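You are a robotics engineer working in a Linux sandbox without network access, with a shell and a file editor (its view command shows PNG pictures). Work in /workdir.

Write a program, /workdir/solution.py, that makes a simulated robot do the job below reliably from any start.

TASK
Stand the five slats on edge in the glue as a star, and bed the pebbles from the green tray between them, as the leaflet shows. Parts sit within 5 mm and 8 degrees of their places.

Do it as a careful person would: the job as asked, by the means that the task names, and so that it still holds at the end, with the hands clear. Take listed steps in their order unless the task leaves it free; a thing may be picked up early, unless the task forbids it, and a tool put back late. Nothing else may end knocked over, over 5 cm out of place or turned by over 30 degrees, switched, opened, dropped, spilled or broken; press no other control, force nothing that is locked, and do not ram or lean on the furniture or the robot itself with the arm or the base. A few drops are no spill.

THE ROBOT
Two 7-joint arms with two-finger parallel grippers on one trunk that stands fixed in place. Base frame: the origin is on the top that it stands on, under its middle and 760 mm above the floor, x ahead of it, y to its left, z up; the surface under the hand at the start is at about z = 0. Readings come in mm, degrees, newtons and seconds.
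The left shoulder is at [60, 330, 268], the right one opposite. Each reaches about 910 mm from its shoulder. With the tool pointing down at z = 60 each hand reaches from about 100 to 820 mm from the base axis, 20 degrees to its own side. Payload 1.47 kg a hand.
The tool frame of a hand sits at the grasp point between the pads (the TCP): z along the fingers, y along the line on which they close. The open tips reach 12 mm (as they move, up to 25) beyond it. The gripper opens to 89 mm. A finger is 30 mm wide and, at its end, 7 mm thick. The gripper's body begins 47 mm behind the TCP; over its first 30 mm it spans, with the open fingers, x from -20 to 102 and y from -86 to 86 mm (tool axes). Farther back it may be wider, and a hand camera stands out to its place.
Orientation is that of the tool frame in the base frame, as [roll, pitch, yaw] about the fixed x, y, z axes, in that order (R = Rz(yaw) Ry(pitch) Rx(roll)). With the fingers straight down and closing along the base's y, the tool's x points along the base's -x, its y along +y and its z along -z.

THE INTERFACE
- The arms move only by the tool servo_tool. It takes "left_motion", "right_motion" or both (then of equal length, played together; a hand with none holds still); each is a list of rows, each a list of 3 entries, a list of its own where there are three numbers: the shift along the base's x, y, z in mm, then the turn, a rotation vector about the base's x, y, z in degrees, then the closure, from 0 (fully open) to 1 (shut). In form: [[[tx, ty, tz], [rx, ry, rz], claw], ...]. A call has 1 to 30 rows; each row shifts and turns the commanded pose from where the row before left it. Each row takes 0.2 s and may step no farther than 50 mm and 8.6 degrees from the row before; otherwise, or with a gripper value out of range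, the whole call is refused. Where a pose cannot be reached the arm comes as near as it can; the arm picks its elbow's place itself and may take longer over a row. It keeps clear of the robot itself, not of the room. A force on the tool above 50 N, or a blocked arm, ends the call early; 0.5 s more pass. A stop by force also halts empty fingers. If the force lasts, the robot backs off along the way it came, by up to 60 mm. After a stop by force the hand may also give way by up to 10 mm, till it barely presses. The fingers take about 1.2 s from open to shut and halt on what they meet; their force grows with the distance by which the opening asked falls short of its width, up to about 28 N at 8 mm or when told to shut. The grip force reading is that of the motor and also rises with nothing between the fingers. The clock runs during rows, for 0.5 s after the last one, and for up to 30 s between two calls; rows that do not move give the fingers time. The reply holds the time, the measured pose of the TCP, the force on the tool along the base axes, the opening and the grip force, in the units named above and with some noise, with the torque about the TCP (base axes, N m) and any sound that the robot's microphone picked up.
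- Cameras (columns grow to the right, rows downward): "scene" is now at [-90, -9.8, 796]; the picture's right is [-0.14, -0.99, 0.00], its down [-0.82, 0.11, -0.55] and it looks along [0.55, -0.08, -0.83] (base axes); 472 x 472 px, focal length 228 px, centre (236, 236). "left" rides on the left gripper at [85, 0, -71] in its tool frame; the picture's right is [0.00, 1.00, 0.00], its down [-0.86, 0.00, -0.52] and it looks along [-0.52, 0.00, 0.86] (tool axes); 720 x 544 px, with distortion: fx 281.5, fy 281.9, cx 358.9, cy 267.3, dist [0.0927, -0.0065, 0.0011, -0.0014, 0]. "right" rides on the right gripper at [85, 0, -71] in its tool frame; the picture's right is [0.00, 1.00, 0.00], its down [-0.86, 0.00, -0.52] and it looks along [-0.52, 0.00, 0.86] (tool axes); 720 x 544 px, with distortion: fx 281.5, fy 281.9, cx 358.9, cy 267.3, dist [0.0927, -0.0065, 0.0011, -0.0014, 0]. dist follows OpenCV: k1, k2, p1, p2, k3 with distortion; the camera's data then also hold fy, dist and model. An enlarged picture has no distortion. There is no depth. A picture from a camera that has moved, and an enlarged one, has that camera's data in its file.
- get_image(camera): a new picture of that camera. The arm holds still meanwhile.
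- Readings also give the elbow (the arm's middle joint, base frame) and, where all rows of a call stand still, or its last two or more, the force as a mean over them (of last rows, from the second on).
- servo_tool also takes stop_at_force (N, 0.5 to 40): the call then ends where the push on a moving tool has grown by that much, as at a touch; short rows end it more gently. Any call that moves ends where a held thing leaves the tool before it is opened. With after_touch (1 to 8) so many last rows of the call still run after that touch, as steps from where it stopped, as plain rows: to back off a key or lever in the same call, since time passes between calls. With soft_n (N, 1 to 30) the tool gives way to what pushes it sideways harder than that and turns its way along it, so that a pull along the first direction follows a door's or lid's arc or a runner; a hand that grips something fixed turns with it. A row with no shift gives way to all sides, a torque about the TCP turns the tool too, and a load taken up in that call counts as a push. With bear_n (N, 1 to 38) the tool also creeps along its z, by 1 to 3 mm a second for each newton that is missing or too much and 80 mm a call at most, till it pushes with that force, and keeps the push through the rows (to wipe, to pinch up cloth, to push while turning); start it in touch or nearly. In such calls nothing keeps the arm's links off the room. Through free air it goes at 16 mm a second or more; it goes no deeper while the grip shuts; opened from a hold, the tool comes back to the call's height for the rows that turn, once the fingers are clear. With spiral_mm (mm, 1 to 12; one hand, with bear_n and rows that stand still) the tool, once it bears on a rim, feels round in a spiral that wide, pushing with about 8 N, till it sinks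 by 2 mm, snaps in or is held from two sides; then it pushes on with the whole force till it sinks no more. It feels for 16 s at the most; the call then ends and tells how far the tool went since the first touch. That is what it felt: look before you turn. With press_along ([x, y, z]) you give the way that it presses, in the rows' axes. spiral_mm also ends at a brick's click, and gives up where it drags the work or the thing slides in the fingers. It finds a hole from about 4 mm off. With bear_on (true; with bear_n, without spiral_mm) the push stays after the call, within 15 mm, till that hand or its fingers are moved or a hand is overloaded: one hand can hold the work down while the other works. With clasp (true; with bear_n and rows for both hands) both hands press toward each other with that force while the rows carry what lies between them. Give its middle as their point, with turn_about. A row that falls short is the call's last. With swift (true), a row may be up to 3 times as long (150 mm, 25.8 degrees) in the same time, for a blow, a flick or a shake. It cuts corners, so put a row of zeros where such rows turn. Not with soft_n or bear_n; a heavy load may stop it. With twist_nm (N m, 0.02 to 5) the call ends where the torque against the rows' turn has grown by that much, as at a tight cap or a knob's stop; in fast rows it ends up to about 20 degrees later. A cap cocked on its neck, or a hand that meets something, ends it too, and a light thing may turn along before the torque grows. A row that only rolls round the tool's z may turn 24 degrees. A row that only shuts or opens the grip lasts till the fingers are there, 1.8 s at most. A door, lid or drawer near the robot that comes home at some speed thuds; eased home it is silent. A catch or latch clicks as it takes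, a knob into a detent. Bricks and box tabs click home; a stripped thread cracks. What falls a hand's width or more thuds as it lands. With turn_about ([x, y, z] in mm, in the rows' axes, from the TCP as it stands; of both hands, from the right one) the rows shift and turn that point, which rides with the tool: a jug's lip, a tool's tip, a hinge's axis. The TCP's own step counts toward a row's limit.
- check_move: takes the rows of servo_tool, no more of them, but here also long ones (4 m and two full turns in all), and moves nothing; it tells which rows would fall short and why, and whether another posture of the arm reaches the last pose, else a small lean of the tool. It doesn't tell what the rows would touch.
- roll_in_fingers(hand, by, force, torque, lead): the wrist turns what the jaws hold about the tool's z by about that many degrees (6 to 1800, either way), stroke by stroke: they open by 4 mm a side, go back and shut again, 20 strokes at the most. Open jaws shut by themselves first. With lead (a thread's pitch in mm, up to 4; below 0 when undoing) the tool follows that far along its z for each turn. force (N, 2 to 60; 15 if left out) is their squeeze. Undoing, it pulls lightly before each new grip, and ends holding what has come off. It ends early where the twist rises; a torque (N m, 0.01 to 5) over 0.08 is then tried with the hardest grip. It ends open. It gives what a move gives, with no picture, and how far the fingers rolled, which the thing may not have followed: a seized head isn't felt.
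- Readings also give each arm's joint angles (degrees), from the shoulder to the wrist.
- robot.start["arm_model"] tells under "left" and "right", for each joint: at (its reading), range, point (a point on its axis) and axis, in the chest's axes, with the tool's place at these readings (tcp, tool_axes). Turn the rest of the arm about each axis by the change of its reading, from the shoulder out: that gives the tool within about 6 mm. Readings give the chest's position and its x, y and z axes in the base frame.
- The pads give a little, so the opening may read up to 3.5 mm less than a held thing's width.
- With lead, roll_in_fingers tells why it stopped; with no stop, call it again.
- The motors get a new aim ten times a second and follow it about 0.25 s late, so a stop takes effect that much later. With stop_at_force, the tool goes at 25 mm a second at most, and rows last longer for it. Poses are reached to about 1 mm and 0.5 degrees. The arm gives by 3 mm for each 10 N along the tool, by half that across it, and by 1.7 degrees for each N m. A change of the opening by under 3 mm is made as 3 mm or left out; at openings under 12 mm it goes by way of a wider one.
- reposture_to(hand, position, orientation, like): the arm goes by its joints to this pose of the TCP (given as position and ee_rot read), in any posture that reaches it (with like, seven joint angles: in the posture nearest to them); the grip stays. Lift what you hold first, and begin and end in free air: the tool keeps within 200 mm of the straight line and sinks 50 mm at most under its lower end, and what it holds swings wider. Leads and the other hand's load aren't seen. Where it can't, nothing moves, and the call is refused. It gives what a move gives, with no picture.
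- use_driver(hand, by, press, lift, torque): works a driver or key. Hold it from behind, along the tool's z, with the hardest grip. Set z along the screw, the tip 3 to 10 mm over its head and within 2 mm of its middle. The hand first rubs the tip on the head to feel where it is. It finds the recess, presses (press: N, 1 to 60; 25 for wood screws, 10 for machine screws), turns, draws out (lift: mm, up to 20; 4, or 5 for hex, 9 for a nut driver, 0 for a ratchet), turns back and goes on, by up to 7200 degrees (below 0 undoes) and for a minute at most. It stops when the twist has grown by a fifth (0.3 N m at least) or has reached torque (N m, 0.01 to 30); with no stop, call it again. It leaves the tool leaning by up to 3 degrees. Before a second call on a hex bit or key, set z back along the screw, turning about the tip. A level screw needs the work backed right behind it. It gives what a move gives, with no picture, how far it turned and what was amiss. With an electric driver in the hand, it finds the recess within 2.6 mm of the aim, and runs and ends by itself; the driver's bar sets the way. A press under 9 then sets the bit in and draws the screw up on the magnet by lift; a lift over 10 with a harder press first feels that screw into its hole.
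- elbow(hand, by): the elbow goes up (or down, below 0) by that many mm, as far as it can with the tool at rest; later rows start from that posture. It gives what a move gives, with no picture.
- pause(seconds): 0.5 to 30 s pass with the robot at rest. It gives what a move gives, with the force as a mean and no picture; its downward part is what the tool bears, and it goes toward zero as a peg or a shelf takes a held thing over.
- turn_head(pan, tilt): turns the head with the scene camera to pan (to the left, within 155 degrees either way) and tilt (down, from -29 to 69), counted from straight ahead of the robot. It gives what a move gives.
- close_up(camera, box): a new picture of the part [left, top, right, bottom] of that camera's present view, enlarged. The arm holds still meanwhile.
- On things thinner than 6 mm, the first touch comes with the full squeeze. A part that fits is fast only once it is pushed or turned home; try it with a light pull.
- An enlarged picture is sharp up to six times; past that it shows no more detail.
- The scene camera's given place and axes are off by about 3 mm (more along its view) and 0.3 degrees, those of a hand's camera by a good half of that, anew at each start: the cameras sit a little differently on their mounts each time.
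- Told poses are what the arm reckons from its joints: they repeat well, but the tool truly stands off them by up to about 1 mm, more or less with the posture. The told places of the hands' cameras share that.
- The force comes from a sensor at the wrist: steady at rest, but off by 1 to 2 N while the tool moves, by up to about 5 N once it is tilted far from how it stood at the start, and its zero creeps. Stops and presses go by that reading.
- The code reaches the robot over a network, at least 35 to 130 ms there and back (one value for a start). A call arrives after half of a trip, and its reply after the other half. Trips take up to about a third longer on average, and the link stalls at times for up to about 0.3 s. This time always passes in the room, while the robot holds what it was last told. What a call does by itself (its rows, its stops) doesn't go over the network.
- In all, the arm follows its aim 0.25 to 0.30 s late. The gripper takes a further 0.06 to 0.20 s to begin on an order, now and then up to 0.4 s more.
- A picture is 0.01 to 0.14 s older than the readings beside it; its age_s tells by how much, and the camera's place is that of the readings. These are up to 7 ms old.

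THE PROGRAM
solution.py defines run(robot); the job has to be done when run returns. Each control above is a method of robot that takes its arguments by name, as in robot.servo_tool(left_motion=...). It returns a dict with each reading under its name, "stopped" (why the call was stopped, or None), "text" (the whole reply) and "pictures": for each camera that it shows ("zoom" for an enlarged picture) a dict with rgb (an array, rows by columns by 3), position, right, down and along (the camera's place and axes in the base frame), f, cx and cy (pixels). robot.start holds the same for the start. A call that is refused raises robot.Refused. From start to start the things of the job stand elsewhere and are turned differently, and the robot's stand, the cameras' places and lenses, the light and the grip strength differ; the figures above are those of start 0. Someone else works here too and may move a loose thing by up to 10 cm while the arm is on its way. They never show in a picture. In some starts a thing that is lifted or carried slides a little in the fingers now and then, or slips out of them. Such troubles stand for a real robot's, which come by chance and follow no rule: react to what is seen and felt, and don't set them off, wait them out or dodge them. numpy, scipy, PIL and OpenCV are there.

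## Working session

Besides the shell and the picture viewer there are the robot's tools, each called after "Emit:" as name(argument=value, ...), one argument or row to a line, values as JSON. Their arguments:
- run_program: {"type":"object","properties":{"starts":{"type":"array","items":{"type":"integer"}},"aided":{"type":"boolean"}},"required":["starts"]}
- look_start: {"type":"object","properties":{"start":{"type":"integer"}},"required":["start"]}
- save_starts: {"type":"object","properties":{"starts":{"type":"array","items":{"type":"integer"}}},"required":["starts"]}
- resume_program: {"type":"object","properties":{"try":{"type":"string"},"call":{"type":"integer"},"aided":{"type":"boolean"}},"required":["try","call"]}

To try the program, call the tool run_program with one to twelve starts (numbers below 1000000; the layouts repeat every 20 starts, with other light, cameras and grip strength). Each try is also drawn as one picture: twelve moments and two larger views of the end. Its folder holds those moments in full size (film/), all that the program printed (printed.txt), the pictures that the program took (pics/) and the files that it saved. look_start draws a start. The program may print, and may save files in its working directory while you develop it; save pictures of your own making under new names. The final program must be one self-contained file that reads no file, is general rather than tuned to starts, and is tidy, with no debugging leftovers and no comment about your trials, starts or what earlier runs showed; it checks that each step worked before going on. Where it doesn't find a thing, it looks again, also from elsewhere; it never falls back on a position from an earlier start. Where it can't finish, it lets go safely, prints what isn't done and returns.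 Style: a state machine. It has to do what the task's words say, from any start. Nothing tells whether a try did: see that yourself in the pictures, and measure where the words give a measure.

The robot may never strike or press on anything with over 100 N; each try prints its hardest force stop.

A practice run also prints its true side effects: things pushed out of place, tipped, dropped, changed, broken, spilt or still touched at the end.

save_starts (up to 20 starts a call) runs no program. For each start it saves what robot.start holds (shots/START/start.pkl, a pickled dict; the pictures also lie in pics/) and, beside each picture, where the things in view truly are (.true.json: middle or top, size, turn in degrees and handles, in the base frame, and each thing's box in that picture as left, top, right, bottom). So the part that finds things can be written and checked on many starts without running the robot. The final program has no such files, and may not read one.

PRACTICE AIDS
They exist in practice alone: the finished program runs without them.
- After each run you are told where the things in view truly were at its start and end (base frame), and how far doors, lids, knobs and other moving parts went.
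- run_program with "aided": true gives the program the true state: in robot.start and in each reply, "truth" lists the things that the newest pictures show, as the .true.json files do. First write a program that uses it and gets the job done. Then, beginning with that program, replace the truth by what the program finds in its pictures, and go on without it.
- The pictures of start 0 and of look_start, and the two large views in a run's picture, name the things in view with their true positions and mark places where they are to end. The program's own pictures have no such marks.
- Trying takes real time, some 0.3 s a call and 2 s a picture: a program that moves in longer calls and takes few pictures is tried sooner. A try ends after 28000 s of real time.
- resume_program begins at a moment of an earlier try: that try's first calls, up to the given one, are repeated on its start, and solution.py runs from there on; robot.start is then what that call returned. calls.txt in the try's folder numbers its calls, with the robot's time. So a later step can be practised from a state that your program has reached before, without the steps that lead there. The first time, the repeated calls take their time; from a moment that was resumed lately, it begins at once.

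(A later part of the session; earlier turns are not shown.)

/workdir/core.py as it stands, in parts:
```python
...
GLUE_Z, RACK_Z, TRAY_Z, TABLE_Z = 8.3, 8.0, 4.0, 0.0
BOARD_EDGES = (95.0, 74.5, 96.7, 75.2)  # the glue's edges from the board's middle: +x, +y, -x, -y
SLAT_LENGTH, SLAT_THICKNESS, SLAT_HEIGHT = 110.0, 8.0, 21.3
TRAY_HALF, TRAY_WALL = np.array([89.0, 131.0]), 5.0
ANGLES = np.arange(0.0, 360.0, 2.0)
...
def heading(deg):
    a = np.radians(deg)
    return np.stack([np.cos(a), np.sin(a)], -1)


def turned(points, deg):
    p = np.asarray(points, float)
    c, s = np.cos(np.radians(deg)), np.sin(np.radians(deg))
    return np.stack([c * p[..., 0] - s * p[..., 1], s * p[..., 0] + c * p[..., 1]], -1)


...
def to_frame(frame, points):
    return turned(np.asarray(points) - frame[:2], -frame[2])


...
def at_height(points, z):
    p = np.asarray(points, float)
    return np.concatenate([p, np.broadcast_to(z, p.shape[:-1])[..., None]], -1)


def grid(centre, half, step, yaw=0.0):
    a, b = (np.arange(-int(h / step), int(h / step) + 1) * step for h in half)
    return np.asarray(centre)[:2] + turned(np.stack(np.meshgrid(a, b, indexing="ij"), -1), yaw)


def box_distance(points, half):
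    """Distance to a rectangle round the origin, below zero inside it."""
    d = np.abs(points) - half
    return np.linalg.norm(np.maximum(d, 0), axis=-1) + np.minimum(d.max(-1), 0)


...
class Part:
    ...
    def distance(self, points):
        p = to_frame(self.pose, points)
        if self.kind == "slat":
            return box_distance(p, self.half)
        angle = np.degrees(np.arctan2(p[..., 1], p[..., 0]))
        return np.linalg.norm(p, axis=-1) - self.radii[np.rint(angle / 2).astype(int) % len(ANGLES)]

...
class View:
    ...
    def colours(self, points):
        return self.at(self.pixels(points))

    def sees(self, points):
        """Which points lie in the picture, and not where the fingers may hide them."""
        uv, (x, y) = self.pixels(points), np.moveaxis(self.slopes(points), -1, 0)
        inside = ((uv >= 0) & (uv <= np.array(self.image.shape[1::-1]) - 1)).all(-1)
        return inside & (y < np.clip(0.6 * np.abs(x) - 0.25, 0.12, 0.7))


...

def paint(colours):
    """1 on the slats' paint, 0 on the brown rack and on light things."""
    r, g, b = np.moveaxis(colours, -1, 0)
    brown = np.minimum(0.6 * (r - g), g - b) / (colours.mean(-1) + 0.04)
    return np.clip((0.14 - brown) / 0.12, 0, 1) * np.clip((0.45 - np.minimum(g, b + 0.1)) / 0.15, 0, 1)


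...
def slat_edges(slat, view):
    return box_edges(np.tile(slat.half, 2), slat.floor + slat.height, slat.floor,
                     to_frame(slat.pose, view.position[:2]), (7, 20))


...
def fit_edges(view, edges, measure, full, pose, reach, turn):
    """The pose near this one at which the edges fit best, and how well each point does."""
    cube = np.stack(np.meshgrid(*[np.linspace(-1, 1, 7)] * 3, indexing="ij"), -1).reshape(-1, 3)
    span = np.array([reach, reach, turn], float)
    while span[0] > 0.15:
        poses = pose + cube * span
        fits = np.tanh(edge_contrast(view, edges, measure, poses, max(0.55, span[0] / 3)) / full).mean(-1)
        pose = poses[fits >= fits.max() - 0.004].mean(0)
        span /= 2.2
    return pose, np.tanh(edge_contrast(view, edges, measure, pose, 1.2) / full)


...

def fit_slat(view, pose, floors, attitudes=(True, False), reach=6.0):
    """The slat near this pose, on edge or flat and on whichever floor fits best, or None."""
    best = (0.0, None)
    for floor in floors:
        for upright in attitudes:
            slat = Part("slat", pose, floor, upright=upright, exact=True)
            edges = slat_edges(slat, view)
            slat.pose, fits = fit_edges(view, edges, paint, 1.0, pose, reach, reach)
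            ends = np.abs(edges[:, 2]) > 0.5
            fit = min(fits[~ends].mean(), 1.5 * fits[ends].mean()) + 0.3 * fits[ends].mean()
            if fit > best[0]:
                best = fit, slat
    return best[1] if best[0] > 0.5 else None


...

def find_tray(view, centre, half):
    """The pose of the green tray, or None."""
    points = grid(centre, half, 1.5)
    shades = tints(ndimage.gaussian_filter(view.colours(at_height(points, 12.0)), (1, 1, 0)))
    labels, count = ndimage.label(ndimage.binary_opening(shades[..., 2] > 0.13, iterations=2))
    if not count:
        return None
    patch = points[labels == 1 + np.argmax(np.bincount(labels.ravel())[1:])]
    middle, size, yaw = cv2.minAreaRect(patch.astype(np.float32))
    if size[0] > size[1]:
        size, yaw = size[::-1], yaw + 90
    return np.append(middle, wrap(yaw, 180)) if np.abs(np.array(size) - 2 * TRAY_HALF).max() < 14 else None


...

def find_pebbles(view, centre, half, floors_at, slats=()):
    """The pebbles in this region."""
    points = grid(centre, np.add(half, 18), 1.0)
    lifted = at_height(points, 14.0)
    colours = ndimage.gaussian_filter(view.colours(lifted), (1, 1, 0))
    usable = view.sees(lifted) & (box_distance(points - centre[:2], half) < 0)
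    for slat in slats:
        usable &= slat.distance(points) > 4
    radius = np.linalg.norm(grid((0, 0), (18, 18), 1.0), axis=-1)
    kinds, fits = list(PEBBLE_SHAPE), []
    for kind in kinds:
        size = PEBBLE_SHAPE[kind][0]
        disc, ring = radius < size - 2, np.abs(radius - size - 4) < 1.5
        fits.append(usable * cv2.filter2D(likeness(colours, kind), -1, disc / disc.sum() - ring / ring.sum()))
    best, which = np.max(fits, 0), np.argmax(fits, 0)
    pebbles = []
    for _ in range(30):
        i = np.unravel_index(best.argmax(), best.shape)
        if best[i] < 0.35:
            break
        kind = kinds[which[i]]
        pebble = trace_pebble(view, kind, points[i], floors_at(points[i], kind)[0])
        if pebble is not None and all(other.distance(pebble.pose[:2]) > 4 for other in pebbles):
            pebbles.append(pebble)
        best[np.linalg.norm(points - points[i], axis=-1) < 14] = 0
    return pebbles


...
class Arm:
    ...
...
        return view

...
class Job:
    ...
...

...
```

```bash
        along, across = turned(outline, -angle).T
        slopes = turned(tangent, -angle)
        for offset in (0, 4, 7, 10, 12, 14, 15, 16, 17):
            covered = along > offset - PAD_HALF
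            ends = np.where(covered, across, -99).argmax(), np.where(covered, across, 99).argmin()
            width = across[ends[0]] - across[ends[1]]
            skew = abs(np.degrees(np.arctan2(along[ends[0]] - along[ends[1]], width)))
            slope = max(np.degrees(np.arctan2(abs(slopes[k, 1]), abs(slopes[k, 0]))) for k in ends)
            margin = min(along[k] for k in ends) - (offset - PAD_HALF)
            if slope > 16 or skew > 16:
                continue
            cost = (skew / 9) ** 2 + (slope / 9) ** 2 + (max(0.0, 6 - margin) / 5) ** 2 + offset / 40
            point = turned((offset, (across[ends[0]] + across[ends[1]]) / 2), angle)
            grasps += [Grasp(np.append(point, angle + flip), width, 4.5, gap, cost + extra + flip / 1200)
                       for flip in (0, 180) for gap, extra in ((4.0, 0.0), (1.8, 1.5))]
    return grasps


def slat_grasps(slat):
    """Ways to hold a slat on edge by its faces."""
    return [Grasp(np.array([offset, 0.0, flip]), SLAT_THICKNESS, lift, gap, abs(offset) / 12 + shallow + narrow)
            for offset in np.arange(-40.0, 41.0, 8.0) for flip in (0, 180)
            for lift, shallow in ((10.0, 0.0), (15.0, 2.0)) for gap, narrow in ((6.0, 0.0), (3.0, 1.0))]


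def release_opening(part, grasp):
    return grasp.width + (2 * grasp.gap if part.kind == "slat" else 2.6)


def plan_move(arm, part, here, goals, floor, there):
    """The best (cost, grasp, goal) that takes the part to one of the goals, or None.

    goals: rows of (x, y, yaw, cost). here, there: the surroundings at both ends."""
    grasps = slat_grasps(part) if part.kind == "slat" else pebble_grasps(part)
    goals, options = np.asarray(goals, float), []
    for lift in {grasp.lift for grasp in grasps}:
        chosen = [grasp for grasp in grasps if grasp.lift == lift]
        poses = np.array([grasp.pose for grasp in chosen])
        tools = np.column_stack([to_world(part.pose, poses[:, :2]), part.pose[2] + poses[:, 2]])
        room = here.finger_room(tools, [grasp.width + 2 * grasp.gap for grasp in chosen], part.floor + lift)
        costs = np.array([grasp.cost for grasp in chosen]) + arm.strain(tools) + np.maximum(2.5 - room, 0) ** 2 / 2
        usable = np.flatnonzero(here.hand_fits(tools) & (room > -0.3))
        usable = usable[np.argsort(costs[usable])[:900]]
        if not len(usable):
            continue
        poses, openings = poses[usable], [release_opening(part, chosen[k]) for k in usable]
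        for goal in goals:
            tools = np.column_stack([to_world(goal, poses[:, :2]), goal[2] + poses[:, 2]])
            room = there.finger_room(tools, openings, floor + lift)
            total = costs[usable] + goal[3] + arm.strain(tools) + np.maximum(1.5 - room, 0) ** 2
            total[~there.hand_fits(tools) | (room < -1.0)] = np.inf
            options.append((total.min(), chosen[usable[total.argmin()]], goal[:3]))
    return min((option for option in options if option[0] < np.inf), key=lambda option: option[0], default=None)


# ---------------------------------------------------------------- moving

class Trouble(Exception):
    """A step did not go as meant."""


def orientation(yaw, tilt):
    return Rotation.from_euler("ZY", [yaw, tilt], degrees=True).as_matrix() @ DOWN


class Arm:
    """One arm: keeps its commanded pose, with the yaw counted on through the wrist's range."""

    def __init__(self, robot, side):
        self.robot, self.side = robot, side
        self.sign = 1 if side == "left" else -1
        self.reading = robot.start
        self.asked = self.opening
        self.adopt_reading()
        self.lens = robot.start["pictures"][side]
        self.camera_bias = self.lens["position"] - (self.pose[:3] + self.rotation @ MOUNT)
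        self.mount_error = np.zeros(3)
        self.white = np.percentile(self.lens["rgb"].reshape(-1, 3), 90, axis=0)

    @property
    def position(self):
        return np.array(self.reading[self.side + "_position"], float)

    @property
    def opening(self):
        return self.reading[self.side + "_opening"]

    def measured_rotation(self):
        return Rotation.from_euler("xyz", self.reading[self.side + "_ee_rot"], degrees=True).as_matrix()

    def bearing(self, points):
        return np.degrees(np.arctan2(points[..., 1] - 330.0 * self.sign, points[..., 0] - 60.0))

    def strain(self, tools):
        """A cost for tool poses that bring the wrist near the end of its range."""
        return np.maximum(1 - np.abs(wrap(tools[..., 2] - self.bearing(tools))) / 25, 0) * 0.6

    def adopt_reading(self):
        self.rotation = self.measured_rotation()
        yaw, tilt, _ = Rotation.from_matrix(self.rotation @ DOWN).as_euler("ZYX", degrees=True)
        wound = self.bearing(self.position) + 180 + self.sign * self.reading[self.side + "_joint angles"][6]
        self.pose = np.append(self.position, (wound + wrap(yaw - wound), tilt))

    def follow(self, poses, opening=None, **limits):
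        """Plays one row for each pose. Tells whether the arm went all the way untouched."""
        self.asked = self.asked if opening is None else opening
        claw = float(np.clip(1 - self.asked / FULL_OPENING, 0, 1))
        for first in range(0, len(poses), 30):
            rows, start = [], self.pose
            for pose in poses[first:first + 30]:
                rotation = orientation(*pose[3:])
                turn = Rotation.from_matrix(rotation @ self.rotation.T).as_rotvec(degrees=True)
                rows.append([(pose[:3] - self.pose[:3]).tolist(), turn.tolist(), claw])
                self.pose, self.rotation = pose, rotation
            self.reading = self.robot.servo_tool(**{self.side + "_motion": rows}, **limits)
            if self.reading["stopped"] and limits:
                way = self.pose - start
                self.pose = start + way * ((self.position - start[:3]) @ way[:3] / max(way[:3] @ way[:3], 1e-6))
            askew = np.degrees(Rotation.from_matrix(self.measured_rotation() @ self.rotation.T).magnitude())
            if np.linalg.norm(self.position - self.pose[:3]) > 3.5 or askew > 2.5:
                self.adopt_reading()
                return False
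            if self.reading["stopped"]:
                return False
        return True

    def line(self, start, end, step):
        count = max(1, int(np.ceil(max(np.linalg.norm(end[:3] - start[:3]) / step,
                                       np.linalg.norm(end[3:] - start[3:]) / 8.0))))
        return list(start + (end - start) * np.arange(1, count + 1)[:, None] / count)

    def travel(self, x, y, z, yaw, tilt=0.0, opening=None, step=35.0):
        """Goes over to a pose at the greater of both heights, keeping off the back."""
        for _ in range(3):
            bearing = self.bearing(np.array([x, y]))
            wound = self.pose[3] + wrap(yaw - self.pose[3]) - bearing
            end = np.array([x, y, z, bearing + (wound if -12 < wound < 372 else wound % 360), tilt])
            start, over = self.pose.copy(), end.copy()
            start[2] = over[2] = max(self.pose[2], z, CARRY_Z)
            level = self.line(start, over, step)
            for pose in level[:-1]:
                pose[0] = min(pose[0], BACK_LIMIT - turned(HAND_CORNERS, pose[3])[:, 0].max())
            poses, last = [], self.pose
            for pose in [start, *level, end]:
                if np.abs(pose - last).max() > 0.01:
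                    poses += self.line(last, pose, step + 10)
                last = pose
            if self.follow(poses + [end], opening):
                return
            if self.reading["stopped"]:
                break
        raise Trouble(f"the {self.side} arm did not get there: {self.reading['stopped']}")

    def rise(self, z, step=8.0):
        if z > self.pose[2] and not self.follow(self.line(self.pose, np.r_[self.pose[:2], z, self.pose[3:]], step)):
            raise Trouble(f"the {self.side} arm was stopped as it rose: {self.reading['stopped']}")

    def sink(self, z, step, force):
        """Goes straight down to z. Tells whether it touched something on the way."""
        poses = self.line(self.pose, np.r_[self.pose[:2], z, self.pose[3:]], step)
        return not self.follow(poses, stop_at_force=force)

    def grip(self, opening):
        self.follow([self.pose], opening)
        self.follow([self.pose])

    def view(self, picture):
        view = View(picture, picture["position"], self.white)
        view.position -= self.camera_bias + self.mount_error @ view.axes
        return view

    def look(self, centre=None, half=None, z=GLUE_Z, yaw=0.0):
        """A picture from where the hand is: the whole of it, or enlarged on a patch."""
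        if centre is None:
            return self.view(self.robot.get_image(camera=self.side)["pictures"][self.side])
        aim = View(self.lens, self.pose[:3] + self.rotation @ MOUNT, 1.0)
        aim.axes = MOUNT_AXES @ self.rotation.T
        pixels = aim.pixels(at_height(grid(centre, half, min(half) / 4, yaw), z)).reshape(-1, 2)
        size = aim.image.shape[1::-1]
        box = np.r_[np.clip(pixels.min(0), 0, size), np.clip(pixels.max(0) + 1, 0, size)]
        return self.view(self.robot.close_up(camera=self.side, box=[int(v) for v in box])["pictures"]["zoom"])

    def hold_camera(self, point, z, tilt=20.0, yaw=LOOK_YAW):
        """Brings the camera straight over a point, with the fingers open and out of the way."""
        self.travel(*(np.append(point[:2], z) - orientation(yaw, tilt) @ MOUNT), yaw, tilt, FULL_OPENING)

    def calibrate(self, board):
        """Takes the glue's white and finds how the camera sits, from the fingertips over the glue."""
        for shift in (-35.0, -10.0, -60.0):
            self.travel(board[0] - shift, board[1], CARRY_Z - 12, LOOK_YAW, opening=FULL_OPENING)
            zoom = self.robot.close_up(camera=self.side, box=[180, 220, 540, 400])["pictures"]["zoom"]
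            error = fingertips(self.view(zoom)) - TIPS_IN_CAMERA
            if np.linalg.norm(error) < 6:
                self.mount_error = error
                return

    def park(self):
        self.travel(330.0, 450.0 * self.sign, 270.0, LOOK_YAW, opening=FULL_OPENING)


# ---------------------------------------------------------------- the job

class State(Enum):
    PREPARE = auto()
    REVIEW = auto()
    FIND = auto()
    PLAN = auto()
    PICK = auto()
    CARRY = auto()
    SET_DOWN = auto()
    RECOVER = auto()
    FINISH = auto()
    END = auto()


class Job:
    def __init__(self, robot):
        self.robot = robot
        self.arms = {side: Arm(robot, side) for side in ("left", "right")}
        self.arm = None  # the arm at work
        self.places = [Place(step, kind, np.array(pose)) for step, (kind, poses) in enumerate(LEAFLET) for pose in poses]
        self.board = self.tray = None
        self.on_board, self.off_board = [], []  # the parts in the latest looks
        self.leads = []  # (kind, point) where a part was lost
        self.open_places = []
        self.place = self.part = self.grasp = self.goal = None
        self.holding = False
        self.troubles = 0

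    def run(self):
        state = State.PREPARE
        while state is not State.END:
            try:
                state = getattr(self, state.name.lower())()
            except (Trouble, self.robot.Refused) as trouble:
                print(f"{state.name}: {trouble}")
                self.troubles += 1
                state = (State.END if state is State.FINISH else
                         State.FINISH if self.troubles > 25 else State.RECOVER)

    # ---- helpers

    def use(self, side):
        """Puts this arm to work and the other one out of its way."""
        if self.arm is self.arms[side]:
            return
        self.arms["right" if side == "left" else "left"].park()
        self.arm = self.arms[side]
        if not self.arm.mount_error.any():
            self.locate_board()
            self.arm.calibrate(self.board)

    def floors_at(self, point, kind):
        """The heights that a part at this point may rest on."""
        if box_distance(to_frame(self.board, point[:2]), BOARD_EDGES[:2]) < 0:
            return (GLUE_Z,)
        if self.tray is not None and box_distance(to_frame(self.tray, point[:2]), TRAY_HALF) < 0:
            return (TRAY_Z,)
        return (RACK_Z, TABLE_Z) if kind == "slat" else (TABLE_Z,)

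    def locate_board(self):
        """Measures the board from above and gives that view."""
        for lookout in (None, (360, 0), (330, -130), (330, 130), (400, 0)):
            guess = self.board
            if lookout is not None:
                self.arm.hold_camera(lookout, 430.0)
                guess = find_board(self.arm.look(), np.array([360.0, lookout[1]]), (130, 200))
            if guess is None:
                continue
            self.arm.hold_camera(guess, 310.0)
            view = self.arm.look(guess, (125, 125))
            board = fit_board(view, guess)
            if board is not None:
                self.board = board
                glue = view.colours(at_height(grid(board, (80, 60), 3.0, board[2]), GLUE_Z)).reshape(-1, 3)
                glue = glue[glue.mean(-1) >= np.percentile(glue.mean(-1), 45)]
                gain = np.median(glue, 0)
                self.arm.white, view.image = self.arm.white * gain, view.image / gain
                return view
        raise Trouble("the glued board is not to be seen")

    def look_closely(self, pebble):
        """The pebble seen from straight above, with its turn, or None."""
        self.arm.hold_camera(pebble.pose, 205.0, tilt=8.0)
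        view = self.arm.look(pebble.pose, (22, 22), pebble.floor + 8)
        seen = trace_pebble(view, pebble.kind, pebble.pose, pebble.floor)
        return with_turn(seen) if seen is not None and apart(seen.pose, pebble.pose) < 5 else None

    def look_over(self, centre, half, kind):
        """The parts that lie in this region and not on the board."""
        self.arm.hold_camera(centre, 130 + 1.5 * max(half))
        view = self.arm.look(centre, np.add(half, 20))
        slats = find_slats(view, centre, half, self.floors_at) if kind == "slat" else []
        if kind != "slat":
            self.tray = self.tray if (tray := find_tray(view, centre, np.add(half, 20))) is None else tray
        parts = slats if kind == "slat" else find_pebbles(view, centre, half, self.floors_at)
        return [part for part in parts if self.floors_at(part.pose, part.kind) != (GLUE_Z,)]

    def stock_regions(self, kind):
        """Where to look for a part: the likeliest region first."""
        yield from ((point, (110, 110)) for lost, point in self.leads if lost == kind)
        if kind == "slat":
            for shift in ((10, 240), (-60, 200), (60, 330), (0, -200)):
                yield self.board[:2] + shift, (130, 150)
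            return
        for lookout in ((400, self.board[1] - 250), (350, self.board[1] - 350)):
            if self.tray is None:
                self.arm.hold_camera(lookout, 430.0)
                self.tray = find_tray(self.arm.look(), lookout, (220, 300))
            if self.tray is not None:
                yield self.tray[:2], TRAY_HALF + 5
                self.tray = None

    def surroundings(self):
        return Surroundings([part for part in self.on_board + self.off_board if part is not self.part], self.tray)

    def goals_for(self, place, there):
        """Poses close to a place, with what it costs to be that far off it."""
        if place.kind == "slat":
            pose = compose(self.board, place.pose + np.append(np.sign(place.pose[:2]) * SLAT_EASE, 0))
            return [(*pose[:2], pose[2] + flip, 0.0) for flip in (0, 180)]
        pose = compose(self.board, place.pose)
        outline = to_world(pose, heading(ANGLES[::5]) * self.part.radii[::5, None])
        shifts = [np.zeros(2)] + [size * heading(angle) for size in (1.0, 2.0) for angle in np.arange(0.0, 360.0, 30.0)]
        return [(*(pose[:2] + shift), pose[2], 0.4 * shift @ shift) for shift in shifts
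                if there.room(outline + shift, GLUE_Z + 8).min() > 1]

    def plan_to_place(self, part, here):
        """The best (cost, grasp, goal, place) straight to an open place, or None."""
        there, plans = self.surroundings(), []
        for place in self.open_places:
            plan = plan_move(self.arm, part, here, self.goals_for(place, there), GLUE_Z, there)
            if plan is not None:
                plans.append((*plan, place))
                if plan[0] < 2 or part.kind == "slat":
                    break
        return min(plans, key=lambda plan: plan[0], default=None)

    def plan_by_tray(self):
        """A (cost, grasp, goal) to a free spot in the tray from which the pebble can go on well."""
        around = self.surroundings()
        spots = to_world(self.tray, grid((0, 0), TRAY_HALF - (60, 70), 4.0).reshape(-1, 2))
        spot = spots[around.room(spots, TRAY_Z).argmax()]
        best = None
        for yaw in self.open_places[0].pose[2] + self.board[2] + np.arange(0.0, 360.0, 45.0):
            plan = plan_move(self.arm, self.part, around, [(*spot, yaw, 0.0)], TRAY_Z, around)
            onward = plan and self.plan_to_place(replace(self.part, pose=plan[2], floor=TRAY_Z), around)
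            if onward and (best is None or plan[0] + onward[0] < best[0]):
                best = (plan[0] + onward[0], *plan[1:])
        return best

    def tool_over(self, pose):
        return compose(pose, self.grasp.pose)

    def tool_height(self, floor):
        return floor + self.grasp.lift + TIP_REACH

    def still_holding(self):
        return self.arm.opening > self.grasp.width - 4.5

    def check_hold(self):
        if not self.still_holding():
            raise Trouble(f"the {self.part.kind} part has left the fingers")

    # ---- states

    def prepare(self):
        self.use("left")
        return State.REVIEW

    def review(self):
        """Measures the board and all on it, and settles which places come next."""
        before, known = self.board, self.on_board
        view = self.locate_board()
        slats = find_slats(view, self.board, (90, 90), self.floors_at)
        pebbles = find_pebbles(view, self.board, (105, 105), self.floors_at, slats)
        self.on_board = [part for part in slats + pebbles if self.floors_at(part.pose, part.kind) == (GLUE_Z,)]
        for k, part in enumerate(self.on_board):
            if part.exact:
                continue
            spot = to_frame(self.board, part.pose[:2])
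            same = [old for old in known if old.kind == part.kind and apart(to_frame(before, old.pose[:2]), spot) < 1]
            if same and same[0].exact:
                seen = replace(same[0], pose=compose(self.board, relative(before, same[0].pose)))
            else:
                seen = self.look_closely(part)
            if seen is not None:
                self.on_board[k] = replace(seen, pose=np.append(part.pose[:2], seen.pose[2]))
        for place in self.places:
            pose = compose(self.board, place.pose)
            near = [part for part in self.on_board if part.kind == place.kind and apart(part.pose, pose) < 15]
            place.part = min(near, key=lambda part: apart(part.pose, pose), default=None)
        todo = [place for place in self.places
                if place.tries < 6 and not place.done(self.board, GOOD if place.tries < 3 else ALLOWED)]
        if not todo:
            return State.FINISH
        side = "left" if todo[0].kind == "slat" else "right"
        if self.arm.side != side:
            self.use(side)
            return State.REVIEW
        step = [place for place in todo if place.step == todo[0].step]
        self.open_places = [place for place in step if place.part is not None][:1] or step
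        return State.FIND

    def find(self):
        """Chooses the part: one that lies amiss on the board, else one from the stock."""
        kind = self.open_places[0].kind
        settled = [place.part for place in self.places if place is not self.open_places[0]]
        amiss = [part for part in self.on_board if part.kind == kind and part not in settled]
        if amiss:
            self.part = self.open_places[0].part or amiss[0]
            return State.PLAN
        for centre, half in self.stock_regions(kind):
            self.off_board = self.look_over(centre, half, kind)
            choices = [part for part in self.off_board if part.kind == kind]
            self.leads = [lead for lead in self.leads if lead[1] is not centre]
            for part in sorted(choices, key=lambda part: apart(part.pose, self.board)):
                seen = part if part.exact else self.look_closely(part)
                if seen is not None:
                    self.off_board[self.off_board.index(part)] = self.part = seen
                    return State.PLAN
        self.open_places[0].tries += 2
        raise Trouble(f"no {kind} part is to be found")

    def plan(self):
        plan = self.plan_to_place(self.part, self.surroundings())
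        if self.part.kind != "slat" and (plan is None or plan[0] > 4):
            detour = self.plan_by_tray()
            if detour is not None and (plan is None or detour[0] + 1.5 < plan[0]):
                plan = (*detour, None)
        if plan is None:
            self.open_places[0].tries += 2
            raise Trouble(f"the fingers have no room at the {self.part.kind} part")
        _, self.grasp, self.goal, self.place = plan
        return State.PICK

    def pick(self):
        arm, part, grasp = self.arm, self.part, self.grasp
        tool = self.tool_over(part.pose)
        arm.travel(*tool[:2], CARRY_Z, tool[2], opening=grasp.width + 2 * grasp.gap)
        if part.kind == "slat":
            view = arm.look(part.pose, (66, 24), part.floor + part.height, part.pose[2])
            seen = fit_slat(view, part.pose, (part.floor,), (True,), 3.0)
        else:
            view = arm.look(part.pose, (22, 22), part.floor + 8)
            seen = trace_pebble(view, part.kind, part.pose, part.floor)
        if seen is None or apart(seen.pose, part.pose) > 4:
            raise Trouble(f"the {part.kind} part is no longer where it was")
        part.pose = np.append(seen.pose[:2], seen.pose[2] if seen.exact else part.pose[2])
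        tool = self.tool_over(part.pose)
        arm.travel(*tool[:2], CARRY_Z, tool[2])
        if arm.sink(self.tool_height(part.floor), 3.0, 2.5):
            raise Trouble(f"a finger met something {arm.pose[2] - self.tool_height(part.floor):.1f} mm too high")
        arm.grip(max(0.0, grasp.width - 8))
        if abs(arm.opening + 1 - grasp.width) > 3:
            raise Trouble(f"the fingers closed to {arm.opening} mm on a width of {grasp.width:.1f} mm")
        self.holding = True
        self.on_board = [other for other in self.on_board if other is not part]
        self.off_board = [other for other in self.off_board if other is not part]
        arm.rise(CARRY_Z)
        self.check_hold()
        return State.CARRY

    def carry(self):
        tool = self.tool_over(self.goal)
        self.arm.travel(*tool[:2], CARRY_Z, tool[2], step=25.0)
        self.check_hold()
        if self.place is not None:
            board = register(self.arm.look(), self.board, [part for part in self.on_board if part.kind == "slat"])
            if board is None:
                raise Trouble("the board is no longer where it was")
            tool = self.tool_over(compose(board, relative(self.board, self.goal)))
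            self.arm.travel(*tool[:2], CARRY_Z, tool[2])
        return State.SET_DOWN

    def set_down(self):
        arm, z = self.arm, self.tool_height(TRAY_Z if self.place is None else GLUE_Z)
        if self.place is not None:
            self.place.tries += 1
        touched = arm.sink(z + 3, 2.5, 2.5) or arm.sink(z - 3, 0.6, 1.5)
        self.check_hold()
        if not touched or arm.pose[2] > z + 5:
            raise Trouble(f"the {self.part.kind} part came to rest {arm.pose[2] - z:.1f} mm off the height meant")
        self.let_go()
        return State.FIND if self.place is None else State.REVIEW

    def let_go(self):
        self.arm.grip(max(release_opening(self.part, self.grasp), self.arm.opening + 3.2))
        self.holding = False
        self.arm.rise(CARRY_Z)

    def put_back(self):
        """Sets the held part down where it was taken."""
        tool, z = self.tool_over(self.part.pose), self.tool_height(self.part.floor)
        self.arm.travel(*tool[:2], CARRY_Z, tool[2], step=25.0)
        if not self.arm.sink(z + 3, 2.5, 2.5):
            self.arm.sink(z - 3, 0.6, 1.5)
        self.let_go()

    def recover(self):
        """Gets the hand empty and clear."""
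        if self.arm is None:
            return State.PREPARE
        if self.holding and not self.still_holding():
            self.holding = False
            self.leads.append((self.part.kind, self.arm.pose[:2].copy()))
        if not self.holding and self.arm.pose[2] < CARRY_Z - 15:
            self.arm.grip(max(self.arm.asked, self.arm.opening + 4))
        self.arm.rise(CARRY_Z)
        if self.holding:
            self.put_back()
        return State.REVIEW

    def finish(self):
        missing = [place for place in self.places if self.board is None or not place.done(self.board, ALLOWED)]
        for place in missing:
            print(f"Not done: the {place.kind} part at {place.pose[:2].round().tolist()} on the board.")
        if not missing:
            print("The star is complete.")
        if self.holding:
            self.put_back()
        for arm in self.arms.values():
            arm.park()
        return State.END


def run(robot):
    Job(robot).run()
E
cat > dev.py <<'E'


# ======================= development logging
import time as _time, pickle as _pickle
_T={'t':None,'n':0}
def _things(r):
    t=r.get('truth',[]); return t['things'] if isinstance(t,dict) else t
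def _f(a,n=1): return np.round(np.asarray(a,float),n).tolist()
def _near(p,kind=None):
    T=[t for t in (_T['t'] or []) if kind is None or ('slat' in t['name'])==(kind=='slat')]
    if not T: return ''
    t=min(T,key=lambda t:apart(t['centre'],p))
    yaw=t['yaw']+(90 if kind=='slat' else 0)
    return f"[truth d {_f(np.array(t['centre'][:2])-p[:2])} z {t['centre'][2]} dyaw {wrap(yaw-p[2],180 if kind=='slat' else 360):.0f} tilt {t.get('tilt')}]"
class _Spy:
    def __init__(s,r): s.r=r; s.start=r.start; s.Refused=r.Refused; s.k=0
    def __getattr__(s,name):
        f=getattr(s.r,name)
        def g(**kw):
            r=f(**kw); s.k+=1; _T['k']=s.k
            if r.get('pictures'): _T['n']+=1
            if 'truth' in r:
                new=_things(r)
                if new: _T['t']=new
            if 'time' in r: _T['time']=r['time']
            st=r.get('stopped')
            if st and 'as much as was asked' not in st: _log('   STOP',st)
            for l in r.get('text','').split('\n'):
                if 'sound' in l or 'hear' in l or 'short' in l: _log('   TEXT',l[:200])
            return r
        return g
_LOG=open('log.txt','w')
def _log(*a): print(*a,file=_LOG,flush=True)
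_print=print
def print(*a,**k):
    _print(*a,**k)
    if 'file' not in k: _print('!!',*a,file=_LOG,flush=True)
_VS=[]
_view=Arm.view
def _v(s,pic):
    v=_view(s,pic); _VS.append((_T['n'],_T.get('state'),s.side,v.position.copy(),np.array(s.white))); return v
Arm.view=_v
def _wrapstate(name):
    f=getattr(Job,name)
    def g(s):
        _T['state']=name; t0=_time.process_time(); r=None
        try:
            r=f(s); return r
        finally:
            h=f"{_T.get('k')} t{_T.get('time',0):.0f} p{_T['n']} {name} ({_time.process_time()-t0:.1f})"; a=s.arm
            if name=='review':
                _log(h,'board',_f(s.board,2),'white',_f(a.white,0),'n',len(s.on_board))
                for p in s.places:
                    if p.part is not None and (p is s.place or r is State.FINISH or not p.done(s.board,GOOD)):
                        d=relative(s.board,p.part.pose)-p.pose; d[2]=wrap(d[2],180 if p.kind=='slat' else 360)
                        _log('      ',p.kind,_f(p.pose),'err',_f(d),'%.1f'%np.hypot(*d[:2]),'up',p.part.upright,'ex',p.part.exact,_near(p.part.pose,p.kind))
            elif name=='find' and r: _log(h,s.part.kind,_f(s.part.pose),s.part.floor,s.part.upright,'of',len(s.off_board),_near(s.part.pose,s.part.kind))
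            elif name=='plan' and r:
                g_=s.grasp; tool=compose(s.goal,g_.pose)
                _log(h,'grasp',_f(g_.pose),'w %.1f'%g_.width,g_.lift,g_.gap,'cost %.1f'%g_.cost,'to',_f(s.place.pose) if s.place else 'TRAY','shift',_f(relative(s.board,s.goal)[:2]-s.place.pose[:2]) if s.place else _f(s.goal),'room %.1f'%s.surroundings().finger_room(tool,release_opening(s.part,g_),GLUE_Z+g_.lift))
            elif name in('pick','carry','set_down','recover'): _log(h,_f(a.pose),'off',_f(a.position-a.pose[:3]),'op',a.opening,'j7',a.reading[a.side+'_joint angles'][6],_f(s.part.pose) if name=='pick' else '')
            else: _log(h)
    setattr(Job,name,g)
for _s in State:
    if _s is not State.END: _wrapstate(_s.name.lower())
_sink=Arm.sink
def _sk(s,z,step,force):
    r=_sink(s,z,step,force); _log('      sink to %.1f'%z,r,_f(s.pose[:3]),'off',_f(s.position-s.pose[:3]),'F',s.reading[s.side+'_force'],'op',s.opening); return r
Arm.sink=_sk
_reg=register
def register(view,board,slats):
    r=_reg(view,board,slats); _log('      register',None if r is None else _f(r-board,2)); return r
_cal=Arm.calibrate
def _c(s,b): _cal(s,b); _log('      mount',s.side,_f(s.mount_error,2),'bias',_f(s.camera_bias))
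Arm.calibrate=_c
def run(robot):
    j=Job(_Spy(robot))
    try: j.run()
    finally: _pickle.dump(_VS,open('views.pkl','wb'))
E
cat > mk.sh <<'E'
cat /workdir/core.py /workdir/dev.py > /workdir/solution.py
E
sh mk.sh; cat > t1.py <<'E'
from tl import *
import core, time
from core import *
SH={0:0,1:0,6:100,8:-50,11:50,13:0,19:0,25:0}
np.set_printoptions(suppress=True,linewidth=200)
def white(s,n):
    p=D(s,n); v=View(p,p['position'],1); return np.median(v.colours(at_height(grid([358,-46+SH[s]],(60,50),2),8)).reshape(-1,3),0)
def V(s,n): p=D(s,n); return View(p,p['position'],white(s,n[0]+'_board'))
for s in ST:
    t0=time.time(); b=find_board(V(s,'l_survey'),np.array([360.,0]),(130,200)); t1=time.time()
    f=fit_board(V(s,'l_board'),b)
    T=[t for t in D(s,'l_rack')['truth'] if 'slat' in t['name']]
    sl=find_slats(V(s,'l_rack'),np.array([368,194.+SH[s]]),(130,150),lambda p,k:(8.,0.)); t2=time.time()
    print(s,b.round(1),None if f is None else f.round(2),round(t1-t0,1),round(t2-t1,1),len(sl),[(x.floor,x.upright,min(((x.pose[:2]-t['centre'][:2]).round(1).tolist() for t in T),key=np.linalg.norm)) for x in sl])
    v=V(s,'r_tray'); tr=find_tray(v,(450,-302+SH[s]),(110,160)); t2=time.time()
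    pe=find_pebbles(v,tr,TRAY_HALF+5,lambda p,k:(4.,)); print('   tray',tr.round(1),len(pe),sorted(p.kind for p in pe),round(time.time()-t2,1))
    if s in(0,13,19): continue
    T=[t for t in D(s,'r_low2')['truth'] if 'oval' in t['name']]; o=[]
    for k,t in enumerate(T):
        p=min(pe,key=lambda p:apart(p.pose,t['centre'])); q=with_turn(trace_pebble(V(s,f'r_peb{k}'),p.kind,p.pose,4.)); o.append((round(wrap(q.pose[2]-t['yaw']),1),q.upright,round(apart(p.pose,q.pose),1)))
    print('   ',[tuple(map(float,x)) for x in o])
E
python t1.py
```

```text
0 [452. -92.   0.] None 2.6 4.2 5 [(0.0, True, [0.1, -0.4]), (8.0, True, [-0.2, -2.1]), (8.0, True, [0.4, -1.0]), (8.0, True, [-0.2, -1.6]), (0.0, True, [-2.0, -2.0])]
   tray [ 451.5 -306.5    0. ] 14 ['black', 'black', 'black', 'black', 'grey', 'grey', 'grey', 'grey', 'red', 'red', 'tan', 'tan', 'tan', 'tan'] 0.7
1 [448. -46.   0.] None 2.6 4.2 5 [(8.0, True, [-2.4, -1.0]), (8.0, True, [-2.7, -0.4]), (8.0, True, [-2.1, -1.4]), (8.0, True, [-2.6, -0.6]), (8.0, True, [-3.0, -1.6])]
   tray [ 447.  -300.5    0. ] 14 ['black', 'black', 'black', 'black', 'grey', 'grey', 'grey', 'grey', 'red', 'red', 'tan', 'tan', 'tan', 'tan'] 0.8
    [(-0.5, 1.0, 1.4), (0.0, 1.0, 1.8), (0.0, 1.0, 1.6), (-0.5, 1.0, 0.6), (-0.5, 1.0, 1.5), (0.0, 1.0, 0.6), (0.0, 1.0, 1.2), (-0.5, 1.0, 0.4), (0.5, 1.0, 0.9), (0.5, 1.0, 1.1), (-0.5, 1.0, 0.6)]
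6 [ 465.  -157.6    2.5] None 4.0 4.9 5 [(8.0, True, [0.3, -3.1]), (8.0, True, [0.1, -1.7]), (8.0, True, [-0.3, -2.3]), (8.0, True, [-0.7, -2.3]), (8.0, True, [0.5, -1.5])]
   tray [ 448.5 -203.5    0. ] 14 ['black', 'black', 'black', 'black', 'grey', 'grey', 'grey', 'grey', 'red', 'red', 'tan', 'tan', 'tan', 'tan'] 0.7
    [(-0.5, 1.0, 1.2), (0.5, 1.0, 0.9), (0.5, 1.0, 1.4), (0.0, 1.0, 0.8), (0.5, 1.0, 1.0), (0.5, 1.0, 1.1), (0.0, 1.0, 1.0), (0.0, 1.0, 1.0), (1.0, 1.0, 1.1), (1.0, 1.0, 0.9), (-0.5, 1.0, 0.8)]
8 [448.  64.   0.] None 2.9 3.8 5 [(8.0, True, [0.1, -0.2]), (0.0, True, [-0.2, 0.5]), (0.0, True, [0.7, -1.4]), (8.0, True, [1.4, 0.1]), (8.0, True, [-1.2, -0.8])]
   tray [ 449.2 -350.5    0. ] 14 ['black', 'black', 'black', 'black', 'grey', 'grey', 'grey', 'grey', 'red', 'red', 'tan', 'tan', 'tan', 'tan'] 0.7
    [(-0.5, 1.0, 1.2), (0.5, 1.0, 0.4), (0.5, 1.0, 0.4), (-0.5, 1.0, 0.2), (0.0, 1.0, 0.6), (0.5, 1.0, 1.0), (0.0, 1.0, 1.1), (-0.5, 1.0, 0.6), (0.5, 1.0, 0.3), (0.0, 1.0, 0.3), (-0.5, 1.0, 0.4)]
11 [398.   6.   0.] None 4.0 5.6 5 [(8.0, True, [-0.9, 1.2]), (8.0, True, [0.5, 0.7]), (8.0, True, [0.4, 1.2]), (8.0, True, [0.5, 1.2]), (8.0, True, [-0.3, 1.6])]
   tray [ 450.  -250.5    0. ] 14 ['black', 'black', 'black', 'black', 'grey', 'grey', 'grey', 'grey', 'red', 'red', 'tan', 'tan', 'tan', 'tan'] 1.2
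    [(-0.5, 1.0, 0.7), (0.5, 1.0, 0.7), (0.0, 1.0, 0.1), (-0.5, 1.0, 0.3), (0.0, 1.0, 0.1), (0.5, 1.0, 1.1), (-0.5, 1.0, 0.8), (-0.5, 1.0, 0.9), (0.5, 1.0, 0.6), (0.5, 1.0, 0.4), (-1.0, 1.0, 0.5)]
13 [449.9 -42.1   2.5] None 3.2 3.5 5 [(8.0, True, [0.3, 0.4]), (8.0, True, [0.7, 1.0]), (8.0, True, [-0.8, -0.5]), (8.0, True, [-0.2, -0.3]), (8.0, True, [0.9, 1.4])]
   tray [ 450.  -301.2    0. ] 14 ['black', 'black', 'black', 'black', 'grey', 'grey', 'grey', 'grey', 'red', 'red', 'tan', 'tan', 'tan', 'tan'] 0.6
19 [449.9 -42.1   2.5] None 2.0 5.2 5 [(8.0, True, [1.1, 0.6]), (8.0, True, [1.0, 0.8]), (8.0, True, [0.3, 0.4]), (8.0, True, [-0.1, 0.5]), (8.0, True, [1.0, 0.2])]
   tray [ 450.8 -302.     0. ] 14 ['black', 'black', 'black', 'black', 'grey', 'grey', 'grey', 'grey', 'red', 'red', 'tan', 'tan', 'tan', 'tan'] 1.2
25 [396.1 -46.5   2.5] None 2.7 6.3 5 [(8.0, True, [-1.0, -1.2]), (8.0, True, [-1.2, -1.5]), (8.0, True, [-0.6, -1.1]), (8.0, True, [-0.4, -1.8]), (8.0, True, [-0.6, -2.0])]
   tray [ 445.5 -302.     0. ] 14 ['black', 'black', 'black', 'black', 'grey', 'grey', 'grey', 'grey', 'red', 'red', 'tan', 'tan', 'tan', 'tan'] 1.2
    [(-0.5, 1.0, 1.4), (0.5, 1.0, 1.5), (0.5, 1.0, 1.4), (0.0, 1.0, 0.9), (0.0, 1.0, 1.6), (0.5, 1.0, 1.1), (0.0, 1.0, 1.6), (-2.0, 1.0, 1.0), (1.0, 1.0, 1.1), (0.5, 1.0, 1.1), (-0.5, 1.0, 0.7)]
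```

```bash
cd /workdir; python - <<'E'
s=open('core.py').read()
def rep(a,b,n=1):
    global s
    assert s.count(a)>=1,a
    if n==1: assert s.count(a)==1,(s.count(a),a)
    s=s.replace(a,b)
rep('''def paint(colours):
    """1 on the slats' paint, 0 on the brown rack and on light things."""
    r, g, b = np.moveaxis(colours, -1, 0)
    brown = np.minimum(0.6 * (r - g), g - b) / (colours.mean(-1) + 0.04)
    return np.clip((0.14 - brown) / 0.12, 0, 1) * np.clip((0.45 - np.minimum(g, b + 0.1)) / 0.15, 0, 1)
''','''def brown(colours):
    """1 on the rack's brown, 0 on other colours."""
    r, g, b = np.moveaxis(colours, -1, 0)
    return np.clip(np.minimum(0.6 * (r - g), g - b) / ((r + g + b) / 3 + 0.04) / 0.12 - 0.17, 0, 1)


def paint(colours):
    """1 on the slats' paint, 0 on the rack and on light things."""
    return (1 - brown(colours)) * np.clip((0.45 - np.minimum(colours[..., 1], colours[..., 2] + 0.1)) / 0.15, 0, 1)
''')
rep('''np.linspace(-1, 1, 7)] * 3''','''np.linspace(-1, 1, 5)] * 3''')
rep('''max(0.55, span[0] / 3)''','''max(0.55, span[0] / 2.5)''')
rep('''span /= 2.2''','''span /= 1.8''')
i=s.index('def fit_slat'); j=s.index('def find_tray')
s=s[:i]+'''def fit_slat(view, pose, floor, attitudes=(True, False), reach=6.0):
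    """The slat near this pose, on edge or flat, whichever fits better, or None."""
    best = (0.5, None)
    for upright in attitudes:
        slat = Part("slat", pose, floor, upright=upright, exact=True)
        edges = slat_edges(slat, view)
        slat.pose, fits = fit_edges(view, edges, paint, 1.0, pose, reach, reach * 0.7)
        ends = np.abs(edges[:, 2]) > 0.5
        fit = min(fits[~ends].mean(), 1.5 * fits[ends].mean()) + 0.3 * fits[ends].mean()
        if fit > best[0]:
            best = fit, slat
    return best[1]


def find_slats(view, centre, half, floor_at):
    """The slats in this region."""
    step = 2.0
    points = grid(centre, np.add(half, 60), step)
    lifted = at_height(points, GLUE_Z + SLAT_HEIGHT - 4)
    painted = (paint(view.colours(lifted)) * view.sees(lifted)).astype(np.float32)
    cell = grid((0, 0), (60, 60), step)
    yaws = np.arange(0.0, 180.0, 3.0)
    fits = []
    for yaw in yaws:
        u, v = np.abs(np.moveaxis(turned(cell, -yaw), -1, 0))
        middle, flanks = ((u < 52) & (np.abs(v - shift) < 3.5) for shift in (0, 17))
        fits.append(cv2.filter2D(painted, -1, middle / middle.sum() - flanks / flanks.sum()))
    fits = np.array(fits) * (box_distance(points - centre[:2], half) < 0)
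    best, turn = fits.max(0), yaws[fits.argmax(0)]
    slats = []
    for _ in range(12):
        i = np.unravel_index(best.argmax(), best.shape)
        if best[i] < 0.4:
            break
        pose = np.append(points[i], turn[i])
        slat = fit_slat(view, pose, floor_at(view, pose))
        if slat is not None and all(other.distance(slat.pose[:2]) > 0 for other in slats):
            slats.append(slat)
        best[(slat or Part("slat", pose, 0.0)).distance(points) < 5] = 0
    return slats


'''+s[j:]
rep('def find_pebbles(view, centre, half, floors_at, slats=()):','def find_pebbles(view, centre, half, floor_at, slats=()):')
rep('floors_at(points[i], kind)[0])','floor_at(view, points[i]))')
i=s.index('    def floors_at'); j=s.index('    def locate_board')
s=s[:i]+'''    def floor_at(self, view, point):
        """The height that a part at this point rests on."""
        if box_distance(to_frame(self.board, point[:2]), BOARD_EDGES[:2]) < 0:
            return GLUE_Z
        if self.tray is not None and box_distance(to_frame(self.tray, point[:2]), TRAY_HALF) < 0:
            return TRAY_Z
        around = view.colours(at_height(point[:2] + 19 * heading(ANGLES), RACK_Z))
        return RACK_Z if brown(around).mean() > 0.22 else TABLE_Z

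'''+s[j:]
rep('self.floors_at(part.pose, part.kind) != (GLUE_Z,)','part.floor != GLUE_Z')
rep('self.floors_at(part.pose, part.kind) == (GLUE_Z,)','part.floor == GLUE_Z')
rep('self.floors_at','self.floor_at',0)
rep('(part.floor,), (True,), 3.0','part.floor, (True,), 3.0')
open('core.py','w').write(s)
E
sh mk.sh; python -c "import solution"; rm -f log.txt
```

```text
(no output)
```

Emit:
run_program(
  starts=[2],
  aided=true,
)

```text
start 2: the program ran to its end; ended at 599 s after 319 calls; force stops 0; side effects: none; picture: runs/010_start2/film.png
truly, at the start (base frame, mm): painted slat middle [308.0, 251.0, 19.0], turned -58.0 degrees; painted slat middle [329.0, 217.0, 19.0], turned -58.0 degrees; painted slat middle [350.0, 183.0, 19.0], turned -58.0 degrees; painted slat middle [371.0, 149.0, 19.0], turned -58.0 degrees; painted slat middle [392.0, 115.0, 19.0], turned -58.0 degrees; oval pebble middle [504.0, -254.0, 13.0], turned -5.0 degrees; oval pebble middle [450.0, -403.0, 13.0], turned 4.0 degrees; oval pebble middle [509.0, -402.0, 12.0], turned -11.0 degrees; oval pebble middle [395.0, -302.0, 12.0], turned -10.0 degrees; oval pebble middle [509.0, -350.0, 12.0], turned -10.0 degrees; oval pebble middle [396.0, -201.0, 12.0], turned 4.0 degrees; oval pebble middle [507.0, -202.0, 12.0], turned -23.0 degrees; oval pebble middle [393.0, -253.0, 12.0], turned -20.0 degrees; oval pebble middle [396.0, -403.0, 12.0], turned -15.0 degrees; oval pebble middle [449.0, -303.0, 12.0], turned 12.0 degrees; oval pebble middle [448.0, -253.0, 12.0], turned 16.0 degrees
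truly, at the end (base frame, mm): painted slat middle [311.0, 249.0, 19.0], turned -59.0 degrees; painted slat middle [325.0, 225.0, 15.0], turned 121.0 degrees; painted slat middle [304.0, -7.0, 19.0], turned -127.0 degrees; painted slat middle [408.0, -8.0, 19.0], turned -51.0 degrees; painted slat middle [357.0, -46.0, 19.0], turned 2.0 degrees; oval pebble middle [450.0, -403.0, 13.0], turned 4.0 degrees; oval pebble middle [395.0, -302.0, 12.0], turned -10.0 degrees; oval pebble middle [396.0, -201.0, 12.0], turned 4.0 degrees; oval pebble middle [393.0, -253.0, 12.0], turned -20.0 degrees; oval pebble middle [396.0, -403.0, 12.0], turned -15.0 degrees; oval pebble middle [449.0, -303.0, 12.0], turned 12.0 degrees; oval pebble middle [448.0, -253.0, 12.0], turned 16.0 degrees; oval pebble middle [452.0, -202.0, 12.0], turned 19.0 degrees; oval pebble middle [396.0, -351.0, 12.0], turned -5.0 degrees; speckled round pebble middle [313.0, -443.0, 10.0], turned -109.0 degrees; large speckled angular pebble middle [312.0, -470.0, 9.0], turned 99.0 degrees
SET_DOWN: the slat part came to rest 20.7 mm off the height meant
SET_DOWN: the slat part came to rest 20.3 mm off the height meant
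SET_DOWN: the slat part came to rest 20.6 mm off the height meant
PICK: the slat part is no longer where it was
PICK: the slat part is no longer where it was
PICK: the slat part is no longer where it was
PICK: the slat part is no longer where it was
PICK: the slat part is no longer where it was
PICK: the slat part is no longer where it was
PICK: the slat part is no longer where it was
PICK: the slat part is no longer where it was
PICK: the slat part is no longer where it was
PICK: the slat part is no longer where it was
PICK: the slat part is no longer where it was
PICK: the slat part is no longer where it was
PICK: the slat part is no longer where it was
PICK: the slat part is no longer where it was
PICK: the slat part is no longer where it was
PICK: the slat part is no longer where it was
PICK: the slat part is no longer where it was
PICK: the slat part is no longer where it was
PICK: the slat part is no longer where it was
PICK: the slat part is no longer where it was
PICK: the slat part is no longer where it was
PICK: the slat part is no longer where it was
PICK: the slat part is no longer where it was
Not done: the slat part at [50.0, -38.0] on the board.
Not done: the slat part at [-50.0, -38.0] on the board.
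Not done: the red part at [43.0, 0.0] on the board.
Not done: the red part at [-43.0, 0.0] on the board.
Not done: the tan part at [75.0, 20.0] on the board.
Not done: the tan part at [-75.0, 20.0] on the board.
Not done: the tan part at [75.0, -20.0] on the board.
Not done: the tan part at [-75.0, -20.0] on the board.
Not done: the black part at [20.0, 43.0] on the board.
Not done: the black part at [-20.0, 43.0] on the board.
Not done: the black part at [20.0, -43.0] on the board.
Not done: the black part at [-20.0, -43.0] on the board.
Not done: the grey part at [46.0, 61.0] on the board.
Not done: the grey part at [-46.0, 61.0] on the board.
Not done: the grey part at [46.0, -61.0] on the board.
Not done: the grey part at [-46.0, -61.0] on the board.
```

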